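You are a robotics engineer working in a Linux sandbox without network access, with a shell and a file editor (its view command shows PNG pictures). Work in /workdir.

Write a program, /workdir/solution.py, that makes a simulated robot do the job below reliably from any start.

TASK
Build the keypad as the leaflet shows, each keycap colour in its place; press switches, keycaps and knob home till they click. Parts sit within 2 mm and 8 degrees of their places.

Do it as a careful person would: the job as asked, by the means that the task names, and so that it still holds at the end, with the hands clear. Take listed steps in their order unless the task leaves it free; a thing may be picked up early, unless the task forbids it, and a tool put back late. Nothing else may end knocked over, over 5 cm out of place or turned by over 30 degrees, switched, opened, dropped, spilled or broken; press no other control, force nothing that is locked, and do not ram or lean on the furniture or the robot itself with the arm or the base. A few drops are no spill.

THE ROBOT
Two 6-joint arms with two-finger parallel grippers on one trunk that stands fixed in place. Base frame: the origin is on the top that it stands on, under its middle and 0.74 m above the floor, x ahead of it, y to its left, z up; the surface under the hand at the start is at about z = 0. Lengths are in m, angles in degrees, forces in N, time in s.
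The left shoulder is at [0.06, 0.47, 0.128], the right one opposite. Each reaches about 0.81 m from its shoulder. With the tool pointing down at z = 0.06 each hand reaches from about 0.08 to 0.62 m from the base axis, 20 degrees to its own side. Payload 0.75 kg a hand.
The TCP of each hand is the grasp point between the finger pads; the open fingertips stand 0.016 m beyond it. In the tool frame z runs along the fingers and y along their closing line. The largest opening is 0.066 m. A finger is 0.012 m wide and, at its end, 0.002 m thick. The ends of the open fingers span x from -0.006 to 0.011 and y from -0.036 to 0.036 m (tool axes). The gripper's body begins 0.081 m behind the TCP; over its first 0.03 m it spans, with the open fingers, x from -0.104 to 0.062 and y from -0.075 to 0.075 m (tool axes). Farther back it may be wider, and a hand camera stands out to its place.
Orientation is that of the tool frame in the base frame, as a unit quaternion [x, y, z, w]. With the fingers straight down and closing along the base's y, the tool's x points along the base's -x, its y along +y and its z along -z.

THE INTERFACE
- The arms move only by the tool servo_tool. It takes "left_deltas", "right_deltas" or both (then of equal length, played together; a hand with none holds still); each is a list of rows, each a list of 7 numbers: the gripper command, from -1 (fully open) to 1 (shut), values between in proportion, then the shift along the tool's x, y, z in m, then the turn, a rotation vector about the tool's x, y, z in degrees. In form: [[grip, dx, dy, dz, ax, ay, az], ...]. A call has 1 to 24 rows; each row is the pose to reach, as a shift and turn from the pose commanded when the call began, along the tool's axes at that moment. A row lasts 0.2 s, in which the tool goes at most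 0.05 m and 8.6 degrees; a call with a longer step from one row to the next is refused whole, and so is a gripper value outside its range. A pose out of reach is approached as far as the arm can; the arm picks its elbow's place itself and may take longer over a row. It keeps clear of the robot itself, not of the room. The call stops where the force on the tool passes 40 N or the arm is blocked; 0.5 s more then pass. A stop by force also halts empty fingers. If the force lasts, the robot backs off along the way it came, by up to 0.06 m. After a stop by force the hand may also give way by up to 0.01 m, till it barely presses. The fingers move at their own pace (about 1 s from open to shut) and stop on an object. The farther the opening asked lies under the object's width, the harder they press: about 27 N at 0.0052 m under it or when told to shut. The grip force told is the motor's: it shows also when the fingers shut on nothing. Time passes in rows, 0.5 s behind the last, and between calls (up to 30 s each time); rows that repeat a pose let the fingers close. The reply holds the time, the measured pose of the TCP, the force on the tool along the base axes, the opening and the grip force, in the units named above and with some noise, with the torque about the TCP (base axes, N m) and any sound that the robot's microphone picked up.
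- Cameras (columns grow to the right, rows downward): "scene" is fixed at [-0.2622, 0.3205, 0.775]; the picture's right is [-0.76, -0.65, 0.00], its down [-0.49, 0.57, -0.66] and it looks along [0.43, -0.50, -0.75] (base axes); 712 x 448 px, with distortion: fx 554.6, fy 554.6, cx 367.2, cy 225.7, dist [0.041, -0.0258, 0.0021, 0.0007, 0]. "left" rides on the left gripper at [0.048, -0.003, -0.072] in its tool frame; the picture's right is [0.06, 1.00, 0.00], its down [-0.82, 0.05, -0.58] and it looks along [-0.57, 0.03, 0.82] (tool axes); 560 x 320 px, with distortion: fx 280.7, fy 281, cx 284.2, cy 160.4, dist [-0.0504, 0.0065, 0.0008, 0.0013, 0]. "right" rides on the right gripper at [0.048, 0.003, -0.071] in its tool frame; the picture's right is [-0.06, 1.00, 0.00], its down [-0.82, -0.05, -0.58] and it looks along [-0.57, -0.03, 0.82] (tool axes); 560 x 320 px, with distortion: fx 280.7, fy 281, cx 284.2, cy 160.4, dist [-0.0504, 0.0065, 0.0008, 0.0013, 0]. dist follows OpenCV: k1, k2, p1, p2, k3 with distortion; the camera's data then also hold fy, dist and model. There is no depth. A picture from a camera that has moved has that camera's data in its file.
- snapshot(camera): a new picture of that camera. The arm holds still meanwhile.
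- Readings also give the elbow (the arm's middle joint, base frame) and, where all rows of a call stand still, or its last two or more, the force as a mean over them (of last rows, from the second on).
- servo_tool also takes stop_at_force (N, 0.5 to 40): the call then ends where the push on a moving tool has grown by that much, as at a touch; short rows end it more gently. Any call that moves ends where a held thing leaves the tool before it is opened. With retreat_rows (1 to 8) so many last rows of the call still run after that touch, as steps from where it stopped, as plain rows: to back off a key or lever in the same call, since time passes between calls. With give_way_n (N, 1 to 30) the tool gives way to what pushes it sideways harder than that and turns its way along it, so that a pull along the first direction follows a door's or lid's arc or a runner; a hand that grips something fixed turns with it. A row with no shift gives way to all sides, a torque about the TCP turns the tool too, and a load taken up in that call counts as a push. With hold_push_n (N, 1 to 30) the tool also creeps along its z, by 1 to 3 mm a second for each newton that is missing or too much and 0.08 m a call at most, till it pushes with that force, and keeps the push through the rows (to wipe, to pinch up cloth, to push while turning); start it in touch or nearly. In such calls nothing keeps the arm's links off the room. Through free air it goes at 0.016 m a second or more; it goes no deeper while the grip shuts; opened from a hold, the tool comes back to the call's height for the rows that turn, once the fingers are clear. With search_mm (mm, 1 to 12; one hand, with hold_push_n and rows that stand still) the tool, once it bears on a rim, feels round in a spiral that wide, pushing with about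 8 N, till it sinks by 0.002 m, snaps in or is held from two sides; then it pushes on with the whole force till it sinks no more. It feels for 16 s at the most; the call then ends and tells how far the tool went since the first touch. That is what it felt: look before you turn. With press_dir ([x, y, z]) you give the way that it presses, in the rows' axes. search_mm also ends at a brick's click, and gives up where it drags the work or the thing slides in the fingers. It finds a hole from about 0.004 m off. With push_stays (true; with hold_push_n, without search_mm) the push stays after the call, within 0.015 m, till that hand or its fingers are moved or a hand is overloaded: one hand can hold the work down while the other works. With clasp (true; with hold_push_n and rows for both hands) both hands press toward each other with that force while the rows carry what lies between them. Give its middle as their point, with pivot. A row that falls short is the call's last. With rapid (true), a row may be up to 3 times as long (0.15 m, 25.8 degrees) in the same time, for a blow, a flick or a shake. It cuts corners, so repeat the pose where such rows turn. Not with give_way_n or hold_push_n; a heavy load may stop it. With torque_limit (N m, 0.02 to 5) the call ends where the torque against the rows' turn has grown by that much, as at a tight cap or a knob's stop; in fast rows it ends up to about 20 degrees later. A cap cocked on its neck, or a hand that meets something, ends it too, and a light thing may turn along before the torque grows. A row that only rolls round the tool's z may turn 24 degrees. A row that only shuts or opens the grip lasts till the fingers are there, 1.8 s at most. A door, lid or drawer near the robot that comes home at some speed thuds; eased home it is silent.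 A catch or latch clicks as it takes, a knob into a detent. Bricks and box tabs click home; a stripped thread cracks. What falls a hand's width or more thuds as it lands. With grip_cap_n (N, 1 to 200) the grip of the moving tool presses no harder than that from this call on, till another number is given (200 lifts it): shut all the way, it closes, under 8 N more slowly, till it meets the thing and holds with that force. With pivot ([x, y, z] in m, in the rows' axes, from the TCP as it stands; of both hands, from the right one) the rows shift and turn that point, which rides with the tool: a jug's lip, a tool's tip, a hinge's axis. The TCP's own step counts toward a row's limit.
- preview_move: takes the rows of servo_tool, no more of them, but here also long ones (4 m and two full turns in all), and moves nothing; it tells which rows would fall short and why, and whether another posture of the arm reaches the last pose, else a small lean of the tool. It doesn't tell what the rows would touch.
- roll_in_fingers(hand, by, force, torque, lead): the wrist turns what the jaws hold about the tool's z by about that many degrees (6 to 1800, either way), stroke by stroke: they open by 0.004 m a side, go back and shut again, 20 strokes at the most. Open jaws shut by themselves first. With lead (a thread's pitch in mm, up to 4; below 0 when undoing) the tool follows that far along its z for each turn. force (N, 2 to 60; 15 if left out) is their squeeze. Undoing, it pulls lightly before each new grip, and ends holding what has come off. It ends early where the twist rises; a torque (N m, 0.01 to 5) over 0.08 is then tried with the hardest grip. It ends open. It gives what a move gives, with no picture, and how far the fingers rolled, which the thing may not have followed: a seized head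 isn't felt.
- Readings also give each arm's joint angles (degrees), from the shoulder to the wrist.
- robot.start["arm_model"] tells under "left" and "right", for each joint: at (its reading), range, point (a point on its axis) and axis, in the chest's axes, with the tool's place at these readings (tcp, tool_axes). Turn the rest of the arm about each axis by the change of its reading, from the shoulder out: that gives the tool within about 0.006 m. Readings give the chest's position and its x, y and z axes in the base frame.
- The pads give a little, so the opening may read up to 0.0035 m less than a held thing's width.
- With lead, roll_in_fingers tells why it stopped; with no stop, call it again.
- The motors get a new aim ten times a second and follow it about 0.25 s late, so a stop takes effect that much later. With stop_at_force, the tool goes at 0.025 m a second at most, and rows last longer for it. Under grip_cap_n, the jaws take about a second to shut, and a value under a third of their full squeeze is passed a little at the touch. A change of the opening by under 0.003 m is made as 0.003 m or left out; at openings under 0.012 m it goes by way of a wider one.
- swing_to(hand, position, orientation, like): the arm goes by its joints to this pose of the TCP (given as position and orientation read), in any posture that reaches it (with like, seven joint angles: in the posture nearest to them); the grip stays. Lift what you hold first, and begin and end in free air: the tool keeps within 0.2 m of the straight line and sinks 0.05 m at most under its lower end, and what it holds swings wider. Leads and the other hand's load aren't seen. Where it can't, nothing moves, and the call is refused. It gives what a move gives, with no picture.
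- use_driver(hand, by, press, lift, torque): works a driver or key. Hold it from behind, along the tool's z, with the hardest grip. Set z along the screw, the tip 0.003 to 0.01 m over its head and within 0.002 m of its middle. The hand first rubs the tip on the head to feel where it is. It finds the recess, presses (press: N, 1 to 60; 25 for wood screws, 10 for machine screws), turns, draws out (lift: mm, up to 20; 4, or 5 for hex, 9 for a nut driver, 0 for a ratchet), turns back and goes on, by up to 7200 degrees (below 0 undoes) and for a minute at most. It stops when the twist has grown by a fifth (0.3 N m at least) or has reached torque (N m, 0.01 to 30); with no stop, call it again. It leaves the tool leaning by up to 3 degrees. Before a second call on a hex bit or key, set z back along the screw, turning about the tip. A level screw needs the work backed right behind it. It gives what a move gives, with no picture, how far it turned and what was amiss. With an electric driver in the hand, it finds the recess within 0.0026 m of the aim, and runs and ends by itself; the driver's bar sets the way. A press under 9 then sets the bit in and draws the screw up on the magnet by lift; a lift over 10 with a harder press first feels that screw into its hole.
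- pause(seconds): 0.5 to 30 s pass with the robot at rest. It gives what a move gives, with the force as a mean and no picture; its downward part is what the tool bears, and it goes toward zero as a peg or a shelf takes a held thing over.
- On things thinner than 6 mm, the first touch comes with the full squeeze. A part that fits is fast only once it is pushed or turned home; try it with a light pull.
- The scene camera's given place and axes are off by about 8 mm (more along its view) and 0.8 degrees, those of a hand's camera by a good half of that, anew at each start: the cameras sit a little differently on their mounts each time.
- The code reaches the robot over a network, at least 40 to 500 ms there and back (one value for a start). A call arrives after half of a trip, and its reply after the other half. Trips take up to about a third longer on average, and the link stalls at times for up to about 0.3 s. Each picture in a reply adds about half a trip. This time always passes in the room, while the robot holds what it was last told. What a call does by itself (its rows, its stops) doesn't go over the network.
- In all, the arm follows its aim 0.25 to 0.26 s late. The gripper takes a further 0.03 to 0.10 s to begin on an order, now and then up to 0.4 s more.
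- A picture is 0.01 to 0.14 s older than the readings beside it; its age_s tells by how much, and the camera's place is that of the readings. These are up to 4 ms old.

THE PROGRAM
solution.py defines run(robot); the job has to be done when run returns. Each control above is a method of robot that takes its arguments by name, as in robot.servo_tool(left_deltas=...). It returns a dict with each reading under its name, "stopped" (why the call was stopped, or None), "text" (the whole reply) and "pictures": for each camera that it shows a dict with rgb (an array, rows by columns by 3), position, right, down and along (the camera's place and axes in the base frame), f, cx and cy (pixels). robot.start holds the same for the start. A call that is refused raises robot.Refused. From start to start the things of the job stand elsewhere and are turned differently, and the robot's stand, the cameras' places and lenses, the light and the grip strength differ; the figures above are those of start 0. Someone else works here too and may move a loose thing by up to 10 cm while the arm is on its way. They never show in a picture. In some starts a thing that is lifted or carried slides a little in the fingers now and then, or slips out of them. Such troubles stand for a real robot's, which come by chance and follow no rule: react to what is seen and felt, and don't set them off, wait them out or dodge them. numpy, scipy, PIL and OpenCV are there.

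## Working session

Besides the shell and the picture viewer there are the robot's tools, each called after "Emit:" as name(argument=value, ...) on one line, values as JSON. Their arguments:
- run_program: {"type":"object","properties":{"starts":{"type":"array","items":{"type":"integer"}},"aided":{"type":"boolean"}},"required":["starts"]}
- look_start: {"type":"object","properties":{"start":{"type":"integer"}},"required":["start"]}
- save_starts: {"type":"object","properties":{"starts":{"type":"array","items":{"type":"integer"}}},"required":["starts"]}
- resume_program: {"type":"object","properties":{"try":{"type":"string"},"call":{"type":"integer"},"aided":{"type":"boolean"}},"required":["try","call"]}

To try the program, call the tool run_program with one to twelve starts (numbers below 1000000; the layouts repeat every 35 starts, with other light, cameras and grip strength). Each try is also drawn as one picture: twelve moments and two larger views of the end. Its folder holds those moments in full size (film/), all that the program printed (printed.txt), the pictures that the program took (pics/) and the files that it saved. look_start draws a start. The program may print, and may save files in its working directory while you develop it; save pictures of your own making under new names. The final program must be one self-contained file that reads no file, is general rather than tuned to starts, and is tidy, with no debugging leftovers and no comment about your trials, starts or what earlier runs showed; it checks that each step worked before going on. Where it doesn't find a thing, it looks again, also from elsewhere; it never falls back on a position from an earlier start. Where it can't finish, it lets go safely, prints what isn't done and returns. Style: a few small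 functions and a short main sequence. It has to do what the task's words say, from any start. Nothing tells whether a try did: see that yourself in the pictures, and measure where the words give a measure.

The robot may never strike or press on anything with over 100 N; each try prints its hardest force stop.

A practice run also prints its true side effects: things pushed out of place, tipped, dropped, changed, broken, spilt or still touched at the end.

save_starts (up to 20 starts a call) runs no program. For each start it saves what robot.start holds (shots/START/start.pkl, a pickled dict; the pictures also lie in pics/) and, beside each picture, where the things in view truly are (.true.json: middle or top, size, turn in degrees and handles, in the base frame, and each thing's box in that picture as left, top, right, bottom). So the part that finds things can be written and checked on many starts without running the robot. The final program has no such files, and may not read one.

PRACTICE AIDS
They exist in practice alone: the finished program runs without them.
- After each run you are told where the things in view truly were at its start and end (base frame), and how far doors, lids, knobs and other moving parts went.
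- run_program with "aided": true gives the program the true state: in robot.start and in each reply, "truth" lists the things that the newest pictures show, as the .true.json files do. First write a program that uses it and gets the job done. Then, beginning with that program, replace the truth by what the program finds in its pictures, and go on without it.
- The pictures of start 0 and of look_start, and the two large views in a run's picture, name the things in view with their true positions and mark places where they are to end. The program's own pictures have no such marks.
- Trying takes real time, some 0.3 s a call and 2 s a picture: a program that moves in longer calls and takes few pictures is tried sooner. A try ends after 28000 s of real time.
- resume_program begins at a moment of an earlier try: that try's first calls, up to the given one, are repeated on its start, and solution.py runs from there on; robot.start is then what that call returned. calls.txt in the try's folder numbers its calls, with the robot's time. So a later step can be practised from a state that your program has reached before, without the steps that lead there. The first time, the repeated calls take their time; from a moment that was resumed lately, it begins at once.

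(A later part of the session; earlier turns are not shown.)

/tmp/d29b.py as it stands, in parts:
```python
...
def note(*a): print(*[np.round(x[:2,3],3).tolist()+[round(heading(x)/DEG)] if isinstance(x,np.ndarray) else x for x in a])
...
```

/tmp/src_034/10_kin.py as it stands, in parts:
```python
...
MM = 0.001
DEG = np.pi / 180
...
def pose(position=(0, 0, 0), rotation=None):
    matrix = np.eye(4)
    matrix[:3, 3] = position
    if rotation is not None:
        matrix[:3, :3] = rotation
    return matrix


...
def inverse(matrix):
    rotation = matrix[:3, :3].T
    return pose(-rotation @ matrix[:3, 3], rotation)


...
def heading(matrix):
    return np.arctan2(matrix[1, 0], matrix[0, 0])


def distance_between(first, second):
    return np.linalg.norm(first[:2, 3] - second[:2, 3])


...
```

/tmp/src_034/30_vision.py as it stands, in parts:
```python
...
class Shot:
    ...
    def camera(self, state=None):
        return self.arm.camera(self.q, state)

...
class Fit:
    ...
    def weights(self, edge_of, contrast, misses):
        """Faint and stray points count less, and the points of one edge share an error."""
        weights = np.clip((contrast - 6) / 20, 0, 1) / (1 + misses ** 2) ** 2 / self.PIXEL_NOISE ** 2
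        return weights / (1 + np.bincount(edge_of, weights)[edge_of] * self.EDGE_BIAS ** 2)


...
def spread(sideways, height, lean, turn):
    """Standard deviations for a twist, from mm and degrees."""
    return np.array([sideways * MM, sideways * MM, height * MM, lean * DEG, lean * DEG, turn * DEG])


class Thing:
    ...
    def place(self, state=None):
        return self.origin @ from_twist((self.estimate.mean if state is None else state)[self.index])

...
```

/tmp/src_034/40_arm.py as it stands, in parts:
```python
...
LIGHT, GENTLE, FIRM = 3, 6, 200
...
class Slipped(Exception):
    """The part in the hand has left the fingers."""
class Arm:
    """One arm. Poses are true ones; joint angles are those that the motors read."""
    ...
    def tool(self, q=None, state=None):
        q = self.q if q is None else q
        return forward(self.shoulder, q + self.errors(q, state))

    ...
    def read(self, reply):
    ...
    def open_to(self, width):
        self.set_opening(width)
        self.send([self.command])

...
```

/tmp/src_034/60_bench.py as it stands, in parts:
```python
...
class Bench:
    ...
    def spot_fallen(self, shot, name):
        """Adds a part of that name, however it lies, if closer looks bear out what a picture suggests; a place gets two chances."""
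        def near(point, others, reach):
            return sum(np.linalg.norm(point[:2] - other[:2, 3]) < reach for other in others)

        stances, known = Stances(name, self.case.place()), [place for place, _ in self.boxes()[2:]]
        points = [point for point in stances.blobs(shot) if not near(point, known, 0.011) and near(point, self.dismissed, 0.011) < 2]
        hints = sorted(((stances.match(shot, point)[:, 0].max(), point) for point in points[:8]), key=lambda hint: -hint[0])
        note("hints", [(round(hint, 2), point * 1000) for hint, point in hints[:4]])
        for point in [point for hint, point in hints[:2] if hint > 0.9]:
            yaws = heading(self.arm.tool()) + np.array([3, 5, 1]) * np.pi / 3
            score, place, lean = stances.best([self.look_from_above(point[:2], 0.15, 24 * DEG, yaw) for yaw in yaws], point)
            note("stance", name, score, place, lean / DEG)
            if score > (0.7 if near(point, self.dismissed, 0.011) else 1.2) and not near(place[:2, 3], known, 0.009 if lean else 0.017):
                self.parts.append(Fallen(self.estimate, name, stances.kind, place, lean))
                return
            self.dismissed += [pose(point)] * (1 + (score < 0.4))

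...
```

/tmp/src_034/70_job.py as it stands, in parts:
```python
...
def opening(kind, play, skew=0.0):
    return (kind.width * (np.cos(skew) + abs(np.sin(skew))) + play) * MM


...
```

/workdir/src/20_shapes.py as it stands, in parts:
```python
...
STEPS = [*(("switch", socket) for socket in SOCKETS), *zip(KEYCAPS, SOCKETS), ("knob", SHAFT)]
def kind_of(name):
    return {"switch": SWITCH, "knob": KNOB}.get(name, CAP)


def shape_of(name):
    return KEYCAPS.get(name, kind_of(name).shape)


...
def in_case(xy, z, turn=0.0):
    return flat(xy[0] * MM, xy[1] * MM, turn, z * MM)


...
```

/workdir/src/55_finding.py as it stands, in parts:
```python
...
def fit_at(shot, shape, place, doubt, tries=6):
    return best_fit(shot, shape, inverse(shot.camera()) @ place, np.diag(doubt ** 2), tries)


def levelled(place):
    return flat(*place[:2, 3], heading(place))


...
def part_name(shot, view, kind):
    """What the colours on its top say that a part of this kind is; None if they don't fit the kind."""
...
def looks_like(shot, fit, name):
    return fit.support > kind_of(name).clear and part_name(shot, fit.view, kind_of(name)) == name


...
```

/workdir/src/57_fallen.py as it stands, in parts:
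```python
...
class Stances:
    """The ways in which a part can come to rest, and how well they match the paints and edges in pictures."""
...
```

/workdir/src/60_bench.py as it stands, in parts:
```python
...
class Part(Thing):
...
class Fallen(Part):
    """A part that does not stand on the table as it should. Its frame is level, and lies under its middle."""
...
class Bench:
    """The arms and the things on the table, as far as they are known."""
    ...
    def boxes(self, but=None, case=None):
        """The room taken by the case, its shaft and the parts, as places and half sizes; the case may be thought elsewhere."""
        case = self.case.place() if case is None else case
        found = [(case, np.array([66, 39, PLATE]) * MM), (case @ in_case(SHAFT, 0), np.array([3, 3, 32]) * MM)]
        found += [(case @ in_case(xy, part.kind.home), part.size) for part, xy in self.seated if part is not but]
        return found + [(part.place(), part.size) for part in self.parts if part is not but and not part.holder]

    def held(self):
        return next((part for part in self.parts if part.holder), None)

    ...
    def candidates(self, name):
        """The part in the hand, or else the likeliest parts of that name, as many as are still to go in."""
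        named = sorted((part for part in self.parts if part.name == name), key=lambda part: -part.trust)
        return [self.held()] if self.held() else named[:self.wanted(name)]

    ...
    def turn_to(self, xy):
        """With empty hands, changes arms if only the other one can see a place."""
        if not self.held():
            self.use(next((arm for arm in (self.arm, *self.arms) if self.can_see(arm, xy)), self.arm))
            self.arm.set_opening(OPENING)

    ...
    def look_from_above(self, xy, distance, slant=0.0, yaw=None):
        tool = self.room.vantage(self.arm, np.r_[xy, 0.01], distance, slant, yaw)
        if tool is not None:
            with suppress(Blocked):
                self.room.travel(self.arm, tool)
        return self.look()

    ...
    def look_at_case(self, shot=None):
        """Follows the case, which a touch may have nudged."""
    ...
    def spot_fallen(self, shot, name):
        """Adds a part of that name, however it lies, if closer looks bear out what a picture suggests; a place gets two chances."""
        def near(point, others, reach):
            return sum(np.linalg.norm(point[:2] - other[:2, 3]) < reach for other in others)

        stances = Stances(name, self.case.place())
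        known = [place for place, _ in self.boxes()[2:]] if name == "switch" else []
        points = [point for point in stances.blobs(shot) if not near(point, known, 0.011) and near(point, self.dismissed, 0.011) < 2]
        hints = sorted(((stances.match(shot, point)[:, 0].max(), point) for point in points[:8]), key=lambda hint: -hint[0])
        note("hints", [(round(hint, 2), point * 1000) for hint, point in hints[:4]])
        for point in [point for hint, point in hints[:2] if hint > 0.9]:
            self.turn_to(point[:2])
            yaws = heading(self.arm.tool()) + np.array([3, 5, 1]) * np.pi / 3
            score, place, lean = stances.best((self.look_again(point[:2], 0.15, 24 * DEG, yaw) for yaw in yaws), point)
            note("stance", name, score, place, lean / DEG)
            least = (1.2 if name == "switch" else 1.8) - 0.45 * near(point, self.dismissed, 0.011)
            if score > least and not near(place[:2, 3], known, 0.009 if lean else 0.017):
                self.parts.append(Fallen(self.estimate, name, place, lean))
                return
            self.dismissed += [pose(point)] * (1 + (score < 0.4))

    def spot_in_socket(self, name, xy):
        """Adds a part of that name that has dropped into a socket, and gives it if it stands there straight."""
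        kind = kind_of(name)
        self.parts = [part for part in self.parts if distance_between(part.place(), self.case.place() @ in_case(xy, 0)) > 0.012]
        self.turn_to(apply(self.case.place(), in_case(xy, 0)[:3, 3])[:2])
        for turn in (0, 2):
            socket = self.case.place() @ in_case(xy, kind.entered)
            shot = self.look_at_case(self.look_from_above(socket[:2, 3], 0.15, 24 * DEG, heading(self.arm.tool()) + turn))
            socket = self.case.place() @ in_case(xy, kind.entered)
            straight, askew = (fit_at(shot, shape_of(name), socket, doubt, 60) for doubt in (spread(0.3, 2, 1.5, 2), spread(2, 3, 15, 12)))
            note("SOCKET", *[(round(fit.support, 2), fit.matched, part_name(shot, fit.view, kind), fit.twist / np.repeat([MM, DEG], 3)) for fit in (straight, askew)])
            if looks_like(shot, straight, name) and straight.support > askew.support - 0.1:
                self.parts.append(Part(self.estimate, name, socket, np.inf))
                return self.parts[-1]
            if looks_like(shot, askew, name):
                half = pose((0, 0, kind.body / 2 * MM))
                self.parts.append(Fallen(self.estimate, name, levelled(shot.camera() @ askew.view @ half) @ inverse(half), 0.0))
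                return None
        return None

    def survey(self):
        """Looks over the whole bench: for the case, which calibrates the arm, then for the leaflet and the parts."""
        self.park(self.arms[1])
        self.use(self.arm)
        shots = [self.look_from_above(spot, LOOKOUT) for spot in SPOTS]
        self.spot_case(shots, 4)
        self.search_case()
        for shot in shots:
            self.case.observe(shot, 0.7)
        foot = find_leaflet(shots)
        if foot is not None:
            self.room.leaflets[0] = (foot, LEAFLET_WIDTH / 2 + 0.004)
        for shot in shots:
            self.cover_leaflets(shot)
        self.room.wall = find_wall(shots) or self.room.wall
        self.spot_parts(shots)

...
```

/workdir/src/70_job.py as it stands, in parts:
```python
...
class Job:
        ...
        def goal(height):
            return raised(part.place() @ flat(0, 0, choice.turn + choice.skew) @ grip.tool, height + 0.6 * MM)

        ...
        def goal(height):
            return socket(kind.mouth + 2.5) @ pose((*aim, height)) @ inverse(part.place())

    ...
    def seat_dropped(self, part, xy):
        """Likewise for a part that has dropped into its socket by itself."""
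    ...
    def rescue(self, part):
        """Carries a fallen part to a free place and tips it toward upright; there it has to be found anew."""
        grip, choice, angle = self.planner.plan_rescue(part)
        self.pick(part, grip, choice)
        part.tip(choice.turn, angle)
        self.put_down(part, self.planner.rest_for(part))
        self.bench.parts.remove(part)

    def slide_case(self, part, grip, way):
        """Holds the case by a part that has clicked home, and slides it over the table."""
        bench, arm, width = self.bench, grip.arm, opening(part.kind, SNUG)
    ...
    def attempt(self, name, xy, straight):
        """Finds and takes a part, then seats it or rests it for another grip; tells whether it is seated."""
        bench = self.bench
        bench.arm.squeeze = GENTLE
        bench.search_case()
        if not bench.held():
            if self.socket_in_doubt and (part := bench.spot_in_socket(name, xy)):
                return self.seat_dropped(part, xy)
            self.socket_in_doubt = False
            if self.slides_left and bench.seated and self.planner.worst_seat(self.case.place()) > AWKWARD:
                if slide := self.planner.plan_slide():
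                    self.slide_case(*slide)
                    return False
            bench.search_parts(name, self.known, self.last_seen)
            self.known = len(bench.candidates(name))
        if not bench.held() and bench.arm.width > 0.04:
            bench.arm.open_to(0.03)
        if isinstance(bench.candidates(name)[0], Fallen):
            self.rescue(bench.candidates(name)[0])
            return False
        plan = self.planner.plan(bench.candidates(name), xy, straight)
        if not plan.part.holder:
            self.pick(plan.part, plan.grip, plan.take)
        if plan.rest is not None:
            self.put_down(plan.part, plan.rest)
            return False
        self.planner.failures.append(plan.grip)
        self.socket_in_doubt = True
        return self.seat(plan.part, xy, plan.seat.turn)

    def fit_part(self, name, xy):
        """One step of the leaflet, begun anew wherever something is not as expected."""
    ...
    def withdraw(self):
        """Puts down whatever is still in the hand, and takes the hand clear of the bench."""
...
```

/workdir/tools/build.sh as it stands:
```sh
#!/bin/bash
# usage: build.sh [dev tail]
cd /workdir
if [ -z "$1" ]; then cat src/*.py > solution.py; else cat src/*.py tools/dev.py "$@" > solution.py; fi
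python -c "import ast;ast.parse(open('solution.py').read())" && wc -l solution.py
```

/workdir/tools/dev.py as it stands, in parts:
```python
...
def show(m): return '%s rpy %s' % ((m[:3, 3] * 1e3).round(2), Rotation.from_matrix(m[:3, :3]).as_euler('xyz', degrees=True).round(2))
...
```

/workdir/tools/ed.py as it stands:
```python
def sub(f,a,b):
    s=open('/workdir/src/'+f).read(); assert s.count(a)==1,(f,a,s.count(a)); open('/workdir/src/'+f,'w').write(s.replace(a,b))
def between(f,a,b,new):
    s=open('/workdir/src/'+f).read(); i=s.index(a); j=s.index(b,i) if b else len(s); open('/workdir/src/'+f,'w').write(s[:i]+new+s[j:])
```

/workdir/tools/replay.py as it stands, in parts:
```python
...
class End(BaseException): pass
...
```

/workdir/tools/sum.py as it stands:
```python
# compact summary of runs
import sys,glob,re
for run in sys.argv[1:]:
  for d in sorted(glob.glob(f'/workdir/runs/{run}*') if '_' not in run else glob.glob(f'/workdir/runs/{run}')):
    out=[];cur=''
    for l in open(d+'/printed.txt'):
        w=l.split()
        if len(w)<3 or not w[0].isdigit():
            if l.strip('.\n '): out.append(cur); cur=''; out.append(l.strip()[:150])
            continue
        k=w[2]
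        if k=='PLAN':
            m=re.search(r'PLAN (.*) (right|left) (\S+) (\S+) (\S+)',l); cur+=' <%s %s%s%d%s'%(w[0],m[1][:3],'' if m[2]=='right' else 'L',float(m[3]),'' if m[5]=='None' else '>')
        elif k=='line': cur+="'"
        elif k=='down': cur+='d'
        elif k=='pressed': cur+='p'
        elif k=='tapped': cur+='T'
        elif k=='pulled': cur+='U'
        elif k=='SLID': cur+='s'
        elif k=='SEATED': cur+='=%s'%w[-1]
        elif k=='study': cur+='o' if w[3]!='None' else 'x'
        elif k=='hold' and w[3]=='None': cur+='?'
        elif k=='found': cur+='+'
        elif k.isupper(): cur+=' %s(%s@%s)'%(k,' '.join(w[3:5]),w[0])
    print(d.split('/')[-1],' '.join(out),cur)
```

```bash
cd /workdir && python - <<'E'
exec(open('tools/ed.py').read())
f='60_bench.py'
sub(f,'''        stances = Stances(name, self.case.place())
        known = [place for place, _ in self.boxes()[2:]] if name == "switch" else []
''','''        stances, known = Stances(name, self.case.place()), [place for place, _ in self.boxes()[2:]]
''')
between(f,'    def spot_in_socket','    def survey','''    def spot_in_socket(self, name, xy):
        """The part of that name that has dropped into a socket, straight or askew; None if there is none."""
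        def socket():
            return self.case.place() @ in_case(xy, kind_of(name).entered)

        self.parts = [part for part in self.parts if distance_between(part.place(), socket()) > 0.012]
        self.turn_to(socket()[:2, 3])
        for turn in (0, 2):
            shot = self.look_at_case(self.look_from_above(socket()[:2, 3], 0.15, 24 * DEG, heading(self.arm.tool()) + turn))
            straight = fit_at(shot, shape_of(name), socket(), spread(0.3, 2, 1.5, 2))
            askew = fit_at(shot, shape_of(name), socket(), spread(2, 3, 15, 12), tries=60)
            note("SOCKET", *[(round(fit.support, 2), fit.matched, part_name(shot, fit.view, kind_of(name)), fit.twist / np.repeat([MM, DEG], 3)) for fit in (straight, askew)])
            if looks_like(shot, straight, name) and straight.support > askew.support - 0.1:
                return Part(self.estimate, name, socket(), np.inf)
            if looks_like(shot, askew, name):
                middle = pose((0, 0, kind_of(name).body / 2 * MM))
                return Fallen(self.estimate, name, levelled(shot.camera() @ askew.view @ middle) @ inverse(middle), 0.0)
        return None

''')
f='70_job.py'
sub(f,'''                return self.seat_dropped(part, xy)
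''','''                bench.parts.append(part)
                return self.rescue(part) if isinstance(part, Fallen) else self.seat_dropped(part, xy)
''')
sub(f,'''        self.bench.parts.remove(part)

    def slide_case''','''        self.bench.parts.remove(part)
        return False

    def slide_case''')
sub(f,'''            self.rescue(bench.candidates(name)[0])
            return False
''','''            return self.rescue(bench.candidates(name)[0])
''')
E
cat > tools/drop3.py <<'E'
# dev only: lets go of the part just over its socket, to practise the recovery
DROP = dict(armed=False, job=None, rng=None)
_line_up = Job.line_up
def line_up(self, arm, goal, within, weights=(1, 1, 0)):
    part = self.bench.held()
    if DROP['armed'] and part and weights[2] == 0 and arm.squeeze == FIRM:
        DROP['armed'] = False; r = DROP['rng']
        off = r.normal(size=2) * r.choice([0.3, 1.5, 3]) * MM; h = r.choice([0, 3, 8]) * MM
        _line_up(self, arm, lambda height: pose((*off, h)) @ goal(height), 1 * MM)
        arm.open_to(opening(part.kind, 7)); arm.command, arm.upset = arm.command, True
        note('DROP', part.name, off / MM, h / MM); raise Slipped()
    return _line_up(self, arm, goal, within, weights)
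Job.line_up = line_up
def run(robot):
    job, missing = Job(robot), []; DROP['job'] = job; DROP['rng'] = np.random.default_rng(int(abs(robot.start['left_position'][0]) * 1e4))
    job.bench.survey()
    for i, (name, xy) in enumerate(STEPS):
        if xy in missing: continue
        DROP['armed'] = i in (0, 1, 3, 4, 6, 7, 8, 10, 11, 12)
        try: job.fit_part(name, xy)
        except Stuck as reason:
            note("STUCK", reason); missing.append(xy)
            if job.bench.held(): job.withdraw()
    job.withdraw()
E
tools/build.sh tools/drop3.py tools/common.py; cat tools/common.py | head -20
cat > /tmp/h.py <<'E'
_look=Arm.look
_sis=Bench.spot_in_socket
def sis(self,name,xy):
    r=_sis(self,name,xy); print('->',r, r and show(r.place())); raise End()
Bench.spot_in_socket=sis
E
tools/build.sh tools/skip.py tools/common.py; (python tools/rp.py 034_start31 /tmp/h.py | tail -12) 2>&1 | cut -c1-300
```

```text
1996 solution.py
_run = run
def run(robot):
    global ROBOT
    ROBOT = robot = Logged(robot)
    try: _run(robot)
    finally: robot.dump(); print('.' * 2600)
1982 solution.py
Traceback (most recent call last):
  File "/workdir/tools/rp.py", line 8, in <module>
    try: g['run'](Replay(L))
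         ~~~~~~~~^^^^^^^^^^^
  File "/workdir/solution.py", line 1981, in run
    try: _run(robot)
         ~~~~^^^^^^^
  File "/workdir/solution.py", line 1972, in run
    try: job.fit_part(name, xy)
         ~~~~~~~~~~~~^^^^^^^^^^
  File "/workdir/solution.py", line 1893, in fit_part
    if self.attempt(name, xy, straight):
       ~~~~~~~~~~~~^^^^^^^^^^^^^^^^^^^^
  File "/workdir/solution.py", line 1869, in attempt
    bench.search_parts(name, self.known, self.last_seen)
    ~~~~~~~~~~~~~~~~~~^^^^^^^^^^^^^^^^^^^^^^^^^^^^^^^^^^
  File "/workdir/solution.py", line 1473, in search_parts
    self.spot_fallen(shot, name)
    ~~~~~~~~~~~~~~~~^^^^^^^^^^^^
  File "/workdir/solution.py", line 1404, in spot_fallen
    score, place, lean = stances.best((self.look_again(point[:2], 0.15, 24 * DEG, yaw) for yaw in yaws), point)
                         ~~~~~~~~~~~~^^^^^^^^^^^^^^^^^^^^^^^^^^^^^^^^^^^^^^^^^^^^^^^^^^^^^^^^^^^^^^^^^^^^^^^^^^
  File "/workdir/solution.py", line 1131, in best
    for shot in shots:
                ^^^^^
  File "/workdir/solution.py", line 1404, in <genexpr>
    score, place, lean = stances.best((self.look_again(point[:2], 0.15, 24 * DEG, yaw) for yaw in yaws), point)
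                                       ~~~~~~~~~~~~~~~^^^^^^^^^^^^^^^^^^^^^^^^^^^^^^^^
  File "/workdir/solution.py", line 1323, in look_again
    shot = self.look_from_above(*view)
  File "/workdir/solution.py", line 1319, in look_from_above
    return self.look()
           ~~~~~~~~~^^
  File "/workdir/solution.py", line 1306, in look
    shot, part = self.arm.look(), self.held()
                 ~~~~~~~~~~~~~^^
  File "/workdir/solution.py", line 628, in look
    shot = self.snapshot()
  File "/workdir/solution.py", line 621, in snapshot
    picture, self.clicks = reply["pictures"][self.side], self.clicks + ("heard: snap" in reply["text"])
                           ~~~~~~~~~~~~~~~~~^^^^^^^^^^^
KeyError: 'left'
 222  392.8 stance switch -0.58 [286.34 267.85   0.  ] rpy [0. 0. 0.] 0.00
 223  398.5 PLAN switch left -8.00 0.87 None 0.00
 226  402.9 confirm None None None
 229  409.3 confirm None None None
 229  409.3 LOST switch
 232  415.4 hints [(np.float64(1.57), array([283.96, -63.77,  25.  ])), (np.float64(1.41), array([271.19, -81.62,  25.  ])), (np.float64(1.04), array([ 273.12, -145.86,   25.  ])), (np.float64(0.96), array([ 231.09, -124.78,   25.  ]))]
 255  448.1 stance switch -1.65 [273.89 -67.96  18.  ] rpy [ 0.  0. 40.] 78.00
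** replay out of step at 291 preview_move
** replay out of step at 309 preview_move
** replay out of step at 338 preview_move
** replay out of step at 348 snapshot
............................................................................................................................................................................................................................................................................................................
```

```bash
cd /workdir && tools/build.sh tools/drop3.py tools/common.py
```

```text
1996 solution.py
```

Emit:
run_program(starts=[29,31,30,12], aided=true)

```text
start 29: the program ran to its end; ended at 2885 s after 1980 calls; force stops 1, the hardest at 44 N; side effects: none; picture: runs/035_start29/film.png
truly, at the start (base frame, m): keypad case middle [0.037, -0.291, 0.016], turned -110.0 degrees; key switch middle [0.269, 0.086, 0.008], turned -176.0 degrees; red keycap middle [0.324, -0.192, 0.005], turned -68.0 degrees; key switch middle [0.2, -0.176, 0.008], turned -59.0 degrees; yellow keycap middle [0.225, -0.115, 0.005], turned -23.0 degrees; key switch middle [0.285, -0.084, 0.008], turned -44.0 degrees; green keycap middle [0.315, -0.348, 0.005], turned -40.0 degrees; key switch middle [0.231, 0.059, 0.008], turned 123.0 degrees; blue keycap middle [0.337, -0.289, 0.005], turned 62.0 degrees; key switch middle [0.133, 0.116, 0.008], turned 13.0 degrees; white keycap middle [0.238, 0.017, 0.005], turned 54.0 degrees; key switch middle [0.38, -0.176, 0.008], turned -19.0 degrees; purple keycap middle [0.263, -0.176, 0.005], turned 139.0 degrees; volume knob middle [0.378, -0.402, 0.008], turned -132.0 degrees; keypad leaflet middle [0.542, 0.007, 0.133], turned -92.0 degrees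; blue timer module middle [0.283, 0.26, 0.006], turned -82.0 degrees
truly, at the end (base frame, m): keypad case middle [0.072, -0.292, 0.016], turned -134.0 degrees; red keycap middle [0.118, -0.273, 0.03], turned -43.0 degrees; key switch middle [0.118, -0.273, 0.021], turned -134.0 degrees; yellow keycap middle [0.101, -0.291, 0.031], turned -44.0 degrees; key switch middle [0.09, -0.247, 0.024], turned -176.0 degrees; green keycap middle [0.091, -0.315, 0.028], turned -44.0 degrees; key switch middle [0.084, -0.309, 0.021], turned -134.0 degrees; blue keycap middle [0.337, -0.289, 0.005], turned 62.0 degrees; key switch middle [0.055, -0.281, 0.021], turned 136.0 degrees; white keycap middle [0.078, -0.256, 0.029], turned 134.0 degrees; key switch middle [0.072, -0.263, 0.021], turned 46.0 degrees; purple keycap middle [0.055, -0.281, 0.03], turned 136.0 degrees; volume knob middle [0.036, -0.316, 0.029], turned -97.0 degrees; gold cover plate middle [0.373, 0.51, 0.014], turned -88.0 degrees; black sleeve middle [0.338, 0.335, 0.01], turned 90.0 degrees; round buzzer middle [0.283, 0.335, 0.006], turned -90.0 degrees
........................................................................................................................................................................................................................................................................................................................................................................................................................................................................................................................................................................................................................................................................................................................................................................................................................................................................................................................................................................................................................................................................................................................................................................................................................................................................................................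...........................................................................................................................................................................................................................................................................................................................................................................................................................................................................................................................................................................................................................................................................................................................................................................................................................................................................................................................................................................................................................................................................................................................................................................................................................................................................................

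start 31: the program ran to its end; ended at 3540 s after 2198 calls; force stops 6, the hardest at 40 N; side effects: tc sleeve1 was pushed out of place; picture: runs/035_start31/film.png
truly, at the start (base frame, m): keypad case middle [0.281, -0.107, 0.016], turned -127.0 degrees; key switch middle [0.37, -0.237, 0.008], turned -53.0 degrees; red keycap middle [0.394, -0.432, 0.005], turned -4.0 degrees; key switch middle [0.362, 0.046, 0.008], turned -109.0 degrees; yellow keycap middle [0.218, 0.046, 0.005], turned 38.0 degrees; key switch middle [0.289, 0.129, 0.008], turned -159.0 degrees; green keycap middle [0.395, -0.047, 0.005], turned 37.0 degrees; key switch middle [0.448, -0.24, 0.008], turned 158.0 degrees; blue keycap middle [0.438, -0.45, 0.005], turned -47.0 degrees; key switch middle [0.328, 0.124, 0.008], turned -139.0 degrees; white keycap middle [0.408, -0.249, 0.005], turned 96.0 degrees; key switch middle [0.115, 0.019, 0.008], turned -1.0 degrees; purple keycap middle [0.139, -0.174, 0.005], turned 65.0 degrees; volume knob middle [0.293, -0.229, 0.008], turned -163.0 degrees; blue timer module middle [0.333, 0.21, 0.006], turned -82.0 degrees; red power module middle [0.273, 0.21, 0.008], turned -96.0 degrees
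truly, at the end (base frame, m): keypad case middle [0.291, -0.093, 0.016], turned -122.0 degrees; key switch middle [0.333, -0.065, 0.021], turned -33.0 degrees; red keycap middle [0.333, -0.065, 0.03], turned 58.0 degrees; key switch middle [0.32, -0.086, 0.021], turned 58.0 degrees; yellow keycap middle [0.32, -0.086, 0.03], turned -32.0 degrees; key switch middle [0.299, -0.044, 0.021], turned 148.0 degrees; green keycap middle [0.306, -0.108, 0.03], turned -32.0 degrees; key switch middle [0.272, -0.086, 0.021], turned 148.0 degrees; blue keycap middle [0.438, -0.45, 0.005], turned -47.0 degrees; key switch middle [0.306, -0.108, 0.021], turned 58.0 degrees; white keycap middle [0.408, -0.249, 0.005], turned 96.0 degrees; key switch middle [0.285, -0.065, 0.024], turned 139.0 degrees; purple keycap middle [0.272, -0.086, 0.03], turned 58.0 degrees; volume knob middle [0.261, -0.124, 0.029], turned -152.0 degrees; clock base middle [0.303, 0.46, 0.024], turned -90.0 degrees; gold cover plate middle [0.423, 0.46, 0.014], turned -88.0 degrees
.........................................................................................................................................................................................................................................................................................................................................................................................................................................................................................................................................................................................................................................................................................................................................................................................................................................................................................................................................................................................................................................................................................................................................................................................................................................................................................................................................................................................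..........................................................................................................................................................................................................................................................................................................................................................................................................................................................................................................................................................................................................................................................................................................................................................................................................................................................................................................................................................................................................................................................................................................................................................................................................

start 30: the program ran to its end; ended at 1111 s after 963 calls; force stops 0; side effects: none; picture: runs/035_start30/film.png
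truly, at the start (base frame, m): keypad case middle [0.167, -0.322, 0.016], turned -29.0 degrees; key switch middle [0.402, -0.066, 0.008], turned 5.0 degrees; red keycap middle [0.27, -0.165, 0.005], turned -168.0 degrees; key switch middle [0.28, -0.049, 0.008], turned 57.0 degrees; yellow keycap middle [0.291, -0.3, 0.005], turned 141.0 degrees; key switch middle [0.375, -0.026, 0.008], turned 33.0 degrees; green keycap middle [0.375, -0.104, 0.005], turned -147.0 degrees; key switch middle [0.352, 0.093, 0.008], turned 171.0 degrees; blue keycap middle [0.263, -0.212, 0.005], turned 138.0 degrees; key switch middle [0.337, -0.22, 0.008], turned 152.0 degrees; white keycap middle [0.327, -0.067, 0.005], turned -58.0 degrees; key switch middle [0.087, -0.056, 0.008], turned 29.0 degrees; purple keycap middle [0.391, -0.4, 0.005], turned 119.0 degrees; volume knob middle [0.232, -0.483, 0.008], turned -2.0 degrees; gold cover plate middle [0.423, 0.46, 0.014], turned -88.0 degrees; cover rest middle [0.423, 0.46, 0.006], turned -90.0 degrees
truly, at the end (base frame, m): keypad case middle [0.166, -0.323, 0.016], turned -29.0 degrees; red keycap middle [0.27, -0.165, 0.005], turned -168.0 degrees; key switch middle [0.142, -0.276, 0.026], turned 61.0 degrees; yellow keycap middle [0.158, -0.295, 0.03], turned 151.0 degrees; green keycap middle [0.18, -0.307, 0.03], turned 152.0 degrees; blue keycap middle [0.116, -0.318, 0.03], turned 151.0 degrees; white keycap middle [0.138, -0.33, 0.03], turned -30.0 degrees; purple keycap middle [0.16, -0.342, 0.03], turned -29.0 degrees; volume knob middle [0.198, -0.352, 0.029], turned 90.0 degrees; gold cover plate middle [0.423, 0.46, 0.014], turned -88.0 degrees; cover rest middle [0.423, 0.46, 0.006], turned -90.0 degrees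; black sleeve middle [0.388, 0.285, 0.01], turned 90.0 degrees; digit tube middle [0.359, 0.639, 0.039], turned -118.0 degrees; brass thumb nut middle [0.445, 0.28, 0.007], turned -90.0 degrees; black sleeve middle [0.388, 0.23, 0.01], turned 90.0 degrees; digit tube middle [0.359, 0.685, 0.039], turned -78.0 degrees
................................................................................................................................................................................................................................................................................................................................................................................................................................................................................................................................................................................................................................................................................................................................................................................................................................................................................................................................................................................................................................................................................................................................................................................................................................................................................................................................................................................................................................................................................................................................................................................................................................................................................................................................................................................................................................................................................................................................................................................................................................................................................................................................................................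...................................................................................................................................................................................................................................................................................................................................................................................................................................

start 12: the program ran to its end; ended at 3729 s after 2203 calls; force stops 0; side effects: tc sleeve1 tipped; tc sleeve1 was pushed out of place; picture: runs/035_start12/film.png
truly, at the start (base frame, m): keypad case middle [0.404, -0.307, 0.016], turned 102.0 degrees; key switch middle [0.249, -0.22, 0.008], turned 45.0 degrees; red keycap middle [0.294, -0.482, 0.005], turned -144.0 degrees; key switch middle [0.303, -0.189, 0.008], turned 77.0 degrees; yellow keycap middle [0.379, -0.086, 0.005], turned 126.0 degrees; key switch middle [0.301, 0.086, 0.008], turned 127.0 degrees; green keycap middle [0.251, -0.486, 0.005], turned 119.0 degrees; key switch middle [0.439, 0.089, 0.008], turned 50.0 degrees; blue keycap middle [0.278, -0.35, 0.005], turned -14.0 degrees; key switch middle [0.294, 0.132, 0.008], turned -172.0 degrees; white keycap middle [0.16, -0.108, 0.005], turned -40.0 degrees; key switch middle [0.287, -0.097, 0.008], turned 86.0 degrees; purple keycap middle [0.355, -0.189, 0.005], turned -174.0 degrees; volume knob middle [0.178, -0.277, 0.008], turned -80.0 degrees; gold cover plate middle [0.423, 0.46, 0.014], turned -88.0 degrees; cover rest middle [0.423, 0.46, 0.006], turned -90.0 degrees
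truly, at the end (base frame, m): keypad case middle [0.403, -0.307, 0.016], turned 101.0 degrees; key switch middle [0.392, -0.356, 0.021], turned 101.0 degrees; red keycap middle [0.392, -0.356, 0.03], turned -169.0 degrees; key switch middle [0.389, -0.332, 0.026], turned 56.0 degrees; yellow keycap middle [0.379, -0.086, 0.005], turned 126.0 degrees; key switch middle [0.427, -0.324, 0.021], turned -169.0 degrees; green keycap middle [0.383, -0.307, 0.03], turned 12.0 degrees; key switch middle [0.422, -0.299, 0.021], turned -169.0 degrees; blue keycap middle [0.432, -0.348, 0.03], turned 11.0 degrees; key switch middle [0.432, -0.348, 0.021], turned -79.0 degrees; white keycap middle [0.427, -0.324, 0.03], turned -79.0 degrees; key switch middle [0.383, -0.307, 0.021], turned 11.0 degrees; purple keycap middle [0.423, -0.303, 0.033], turned -79.0 degrees; volume knob middle [0.405, -0.264, 0.029], turned -115.0 degrees; black sleeve middle [0.388, 0.285, 0.01], turned 90.0 degrees; brass thumb nut middle [0.445, 0.28, 0.007], turned -90.0 degrees
...................................................................................................................................................................................................................................................................................................................................................................................................................................................................................................................................................................................................................................................................................................................................................................................................................................................................................................................................................................................................................................................................................................................................................................................................................................................................................................................................................................................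................................................................................................................................................................................................................................................................................................................................................................................................................................................................................................................................................................................................................................................................................................................................................................................................................................................................................................................................................................................................................................................................................................................................................................................................................
```

```bash
cd /workdir; python tools/sum.py 035 | sed 's/SOCKET([^)]*)/S/g' | cut -c1-2500
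```

```text
035_start12  oooo+++++++++++++ <66 swi0''' DROP(switch [0.75@87) SLIPPED(switch [@87) S, np.int64(52),@93) LOST(switch@93) S, np.int64(54),@103) LOST(switch@103) S, np.int64(60),@113) LOST(switch@113) S, np.int64(63),@123) LOST(switch@123) S, np.int64(57),@133) LOST(switch@133) S, np.int64(58),@143) LOST(switch@143) S, np.int64(53),@153) LOST(switch@153) S, np.int64(59),@163) LOST(switch@163) S, np.int64(48),@173) S, np.int64(67),@176)'T'U <198 swi-8> S, np.int64(43),@210) S, np.int64(55),@213) <214 swi-8'''dp=1 <242 swi0''''' DROP(switch [-0.22@267) SLIPPED(switch [@267) S, np.int64(25),@279) LOST(switch@279) S, np.int64(44),@289) S, np.int64(42),@292) LOST(switch@292) S, np.int64(30),@296) S, np.int64(39),@306) LOST(switch@473) LOST(switch@552)ooooo+ LOST(switch@693) LOST(switch@747) LOST(switch@791) LOST(switch@845) LOST(switch@889) LOST(switch@1170) LOST(switch@1230) RESCUE(switch left@1342)' RESCUE(switch right@1377)' STUCK(the switch@1399) <1399 swi0''dp=1 <1427 swi-22'' DROP(switch [@1447) SLIPPED(switch [@1447) S, np.int64(86),@1453)'T=0 <1464 swi-15''' DROP(switch [-2.28@1499) SLIPPED(switch [@1499) S, np.int64(49),@1505) S, np.int64(40),@1508) RESCUE(switch right@1528)' RESCUE(switch right@1561)' RESCUE(switch right@1600)'+ <1655 swi0'''dp=1 <1684 swi29''''''dp=1 <1719 red0''' DROP(red keycap@1741) SLIPPED(red keycap@1741) S, np.int64(59),@1747)'T=0 <1764 gre0''' DROP(green keycap@1785) SLIPPED(green keycap@1785) S, np.int64(39),@1791) S, np.int64(24),@1794) RESCUE(green keycap@1814)'+ <1837 gre-8'''dp=1 <1866 blu0'''dp=1 <1895 whi-8'' DROP(white keycap@1914) SLIPPED(white keycap@1914) S, np.int64(41),@1926) S, np.int64(41),@1929) RESCUE(white keycap@1949)'+ <1972 whi0''''dp=1 <2002 pur0'' DROP(purple keycap@2021) SLIPPED(purple keycap@2021) S, np.int64(50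),@2033) LOST(purple keycap@2033) S, np.int64(44),@2043) LOST(purple keycap@2043) S, np.int64(59),@2053) LOST(purple keycap@2053) S, np.int64(51),@2063) LOST(purple keycap@2063) S, np.int64(58),@2073) LOST(purple keycap@2073) S, np.int64(58),@2083) LOST(purple keycap@2083) S, np.int64(53),@2093) LOST(purple keycap@2093) S, np.int64(54),@2103) LOST(purple keycap@2103) S, np.int64(52),@2113) LOST(purple keycap@2113) S, np.int64(45),@2123) LOST(purple keycap@2123) S, np.int64(61),@2133) LOST(purple keycap@2133) S, np.int64(48),@2143) LOST(purple keycap@2143) S, np.int64(54),@2153) LOST(purple keycap@2153) STUCK(the purple@2153) <2154 kno0''' DROP(knob [-0.23@2175) SLIPPED(knob [@2175) S, np.int64(4
035_start29  oooo+++++++++++++ <61 swi-29'' DROP(switch [-0.09@81) SLIPPED(switch [@81) S, np.int64(45),@93) S, np.int64(39),@96) RESCUE(switch right@174) BLOCKED(@180) LOST(switch@216) RESCUE(switch right@264) BLOCKED(@271) RESCUE(switch right@303) BLOCKED(@323) RESCUE(switch right@356)' LOST(switch@369) RESCUE(switch right@390)' RESCUE(switch right@429)'+ <462 swi-35''''dp'T=0 SLIDE(switch right@502)'ooo <536 swi-15'' SLIPPED(switch [@552) S, np.int64(54),@558) S, np.int64(39),@561) RESCUE(switch right@581)'+ <604 swi-22'' DROP(switch [-0.58@631) SLIPPED(switch [@631) S, np.int64(75),@637)'T=0 <651 swi-22''''dp=1 <688 swi-22''' SLIPPED(switch [@705) S, np.int64(40),@710) S, np.int64(56),@713) RESCUE(switch right@733)' RESCUE(switch right@766)'+ <796 swi-29''' DROP(switch [@818) SLIPPED(switch [@818) S, np.int64(41),@824) S, np.int64(63),@827) LOST(switch@827) S, np.int64(54),@831) LOST(switch@831) S, np.int64(64),@841) LOST(switch@841) S, np.int64(55),@849) LOST(switch@849) S, np.int64(63),@853) LOST(switch@853) S, np.int64(59),@857) LOST(switch@857) S, np.int64(64),@867) S, np.int64(55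),@870) LOST(switch@870) S, np.int64(57),@874) LOST(switch@874) S, np.int64(61),@884) LOST(switch@884) S, np.int64(56),@892) LOST(switch@892) STUCK(the switch@892) <893 swi-29'' DROP(switch [0.22@912) SLIPPED(switch [@912) S, np.int64(86),@918)'T=0 <929 swiL-15>ooooo' <985 swi-35 LOST(switch@1000)+ <1004 swi-35'''dp'T=0 <1045 red-8'' DROP(red keycap@1064) SLIPPED(red keycap@1064) S, np.int64(75),@1070)'T'U <1097 red-15> S, np.int64(40),@1108) S, np.int64(33),@1111) <1116 red-15'''dsp=1 <1146 yel-15''' DROP(yellow keycap@1167) SLIPPED(yellow keycap@1167) S, np.int64(74),@1173)'T'U=0 <1196 gre-22'' DROP(green keycap@1217) SLIPPED(green keycap@1217) S, np.int64(32),@1223) S, np.int64(28),@1226) STUCK(the green@1403) <1404 whi-29'' DROP(white keycap@1423) SLIPPED(white keycap@1423) S, np.int64(35),@1429) LOST(white keycap@1429) S, np.int64(58),@1439) LOST(white keycap@1439) S, np.int64(36),@1449) LOST(white keycap@1449) S, np.int64(57),@1459) S, np.int64(57),@1462) LOST(white keycap@1462) S, np.int64(42),@1472) LOST(white keycap@1472) S, np.int64(53),@1482) LOST(white keycap@1482) S, np.int64(43),@1492) S, np.int64(34),@1495) LOST(white keycap@1495) S, np.int64(64),@1499) LOST(white keycap@1499) S, np.int64(38),@1509) LOST(white keycap@1509) S, np.int64(54),@1519) S, np.int64(58),@1522) LOST(white keycap@1522) S, np.int64(44),@1532) S, np.int64(45),@1535) LOST(white keycap@171
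035_start30  oooo+++++++++++++ <71 swi0''' DROP(switch [5.71@92) SLIPPED(switch [@92) S, np.int64(55),@98) LOST(switch@98) S, np.int64(51),@108) LOST(switch@108) S, np.int64(53),@118) LOST(switch@118) S, np.int64(47),@128) LOST(switch@128) S, np.int64(58),@138) LOST(switch@138) S, np.int64(51),@148) LOST(switch@148) S, np.int64(58),@158) LOST(switch@158) S, np.int64(51),@168) LOST(switch@168) S, np.int64(49),@178) LOST(switch@178) S, np.int64(55),@188) LOST(switch@188) S, np.int64(57),@198) LOST(switch@198) S, np.int64(47),@208) LOST(switch@208) S, np.int64(57),@218) LOST(switch@218) STUCK(the switch@218) <221 swi0'' DROP(switch [@241) SLIPPED(switch [@241) S, np.int64(90),@247)'T=0 <263 swi0'''dp=1 <304 swi-8''' SLIPPED(switch [358.22@325)+ <343 swi-8'' DROP(switch [-0.21@369) SLIPPED(switch [@369) S, np.int64(76),@375)'T=0 <406 swi-15''' DROP(switch [-0.53@429) SLIPPED(switch [@429) S, np.int64(90),@435)'T=0 <467 swi-35''dp=1 <494 yel0'' DROP(yellow keycap@513) SLIPPED(yellow keycap@513) S, np.int64(82),@519)'T'U <542 yel-8> S, np.int64(36),@560) S, np.int64(26),@570) <572 yel-8''dp=1 <601 gre0''' DROP(green keycap@622) SLIPPED(green keycap@622) S, np.int64(78),@634)'T=0 <667 blu-8''dp=1 <705 whi0'' DROP(white keycap@724) SLIPPED(white keycap@724) S, np.int64(77),@730)'T=0 <769 pur0'' DROP(purple keycap@788) SLIPPED(purple keycap@788) S, np.int64(48),@800) S, np.int64(31),@803) RESCUE(purple keycap@849)'+ <884 pur-8''dp=1 <912 kno0'' DROP(knob [@931) SLIPPED(knob [@931) S, np.int64(47),@937)'T=0
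035_start31  oooo++++++++++++ <67 swi0'' DROP(switch [-1.39@86) SLIPPED(switch [326.34@86) S, np.int64(62),@92)'T'U <115 swi-8>s S, np.int64(44),@133) S, np.int64(62),@136) <137 swi-8'''''''dp=1 <174 swi0'' DROP(switch [-2.47@193) SLIPPED(switch [@193) S, np.int64(84),@199)'T LOST(switch@217) S, np.int64(47),@221) S, np.int64(44),@224)+ <302 swi-8''''' BLOCKED(@328) <328 swi-7s BLOCKED(@336) <336 swi-1 BLOCKED(@344) <344 swi-1> S, np.int64(39),@364) S, np.int64(42),@367) <368 swi8's BLOCKED(@385) <385 swi-1> S, np.int64(38),@399) S, np.int64(42),@402) <403 swi-15'' BLOCKED(@423) <423 swi-15>s S, np.int64(42),@440) S, np.int64(47),@443) <444 swi-22''''''''''dp=1 <486 swi-22'''''''d'dp=1 <531 swiL0ooooo'''' DROP(switch [@585) SLIPPED(switch [296.21@585) S, np.int64(50),@597) LOST(switch@597) S, np.int64(47),@601) LOST(switch@601) S, np.int64(52),@611) LOST(switch@611) S, np.int64(51),@621) LOST(switch@621) S, np.int64(47),@631) LOST(switch@631) S, np.int64(54),@641) LOST(switch@641) S, np.int64(48),@651) LOST(switch@651) S, np.int64(51),@661) LOST(switch@661) S, np.int64(51),@671) LOST(switch@671) S, np.int64(49),@676) LOST(switch@676) S, np.int64(42),@680) LOST(switch@680) S, np.int64(56),@684) LOST(switch@684) S, np.int64(50),@694) LOST(switch@694) STUCK(the switch@694) <695 swiL-15''' DROP(switch [5.2@723) SLIPPED(switch [283.31@723) S, np.int64(48),@729) LOST(switch@729) S, np.int64(30),@739) S, np.int64(44),@749) RESCUE(switch right@770)'''+ LOST(switch@816) LOST(switch@880) LOST(switch@991) LOST(switch@1087) LOST(switch@1198) LOST(switch@1250) LOST(switch@1317) LOST(switch@1378) LOST(switch@1429) LOST(switch@1459) RESCUE(switch left@1525)' STUCK(the switch@1552) <1552 swi0' SLIPPED(switch [283.78@1568) S, np.int64(50),@1574) S, np.int64(33),@1584) LOST(switch@1620) LOST(switch@1633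) RESCUE(switch right@1695)'' RESCUE(switch right@1743)'+ <1798 swi-8'''d=1 <1824 red0'''' DROP(red keycap@1847) SLIPPED(red keycap@1847) S, np.int64(79),@1853)'T=0 <1869 yel0'' DROP(yellow keycap@1888) SLIPPED(yellow keycap@1888) S, np.int64(37),@1894) S, np.int64(31),@1897) RESCUE(yellow keycap@1917)' RESCUE(yellow keycap@1957)'+ <1980 yel-8'''dp=1 <2009 gre0'' DROP(green keycap@2028) SLIPPED(green keycap@2028) S, np.int64(28),@2034) S, np.int64(40),@2037) RESCUE(green keycap@2057)''+ <2082 gre-8''dp=1 <2108 pur0's' DROP(purple keycap@2127) SLIPPED(purple keycap@2127) S, np.int64(72),@2133)''''T=0 <2155 kno0''' DROP(knob [-0.19@2176) SLIPPED(knob [@2176) S, np.int64(52),@21
```

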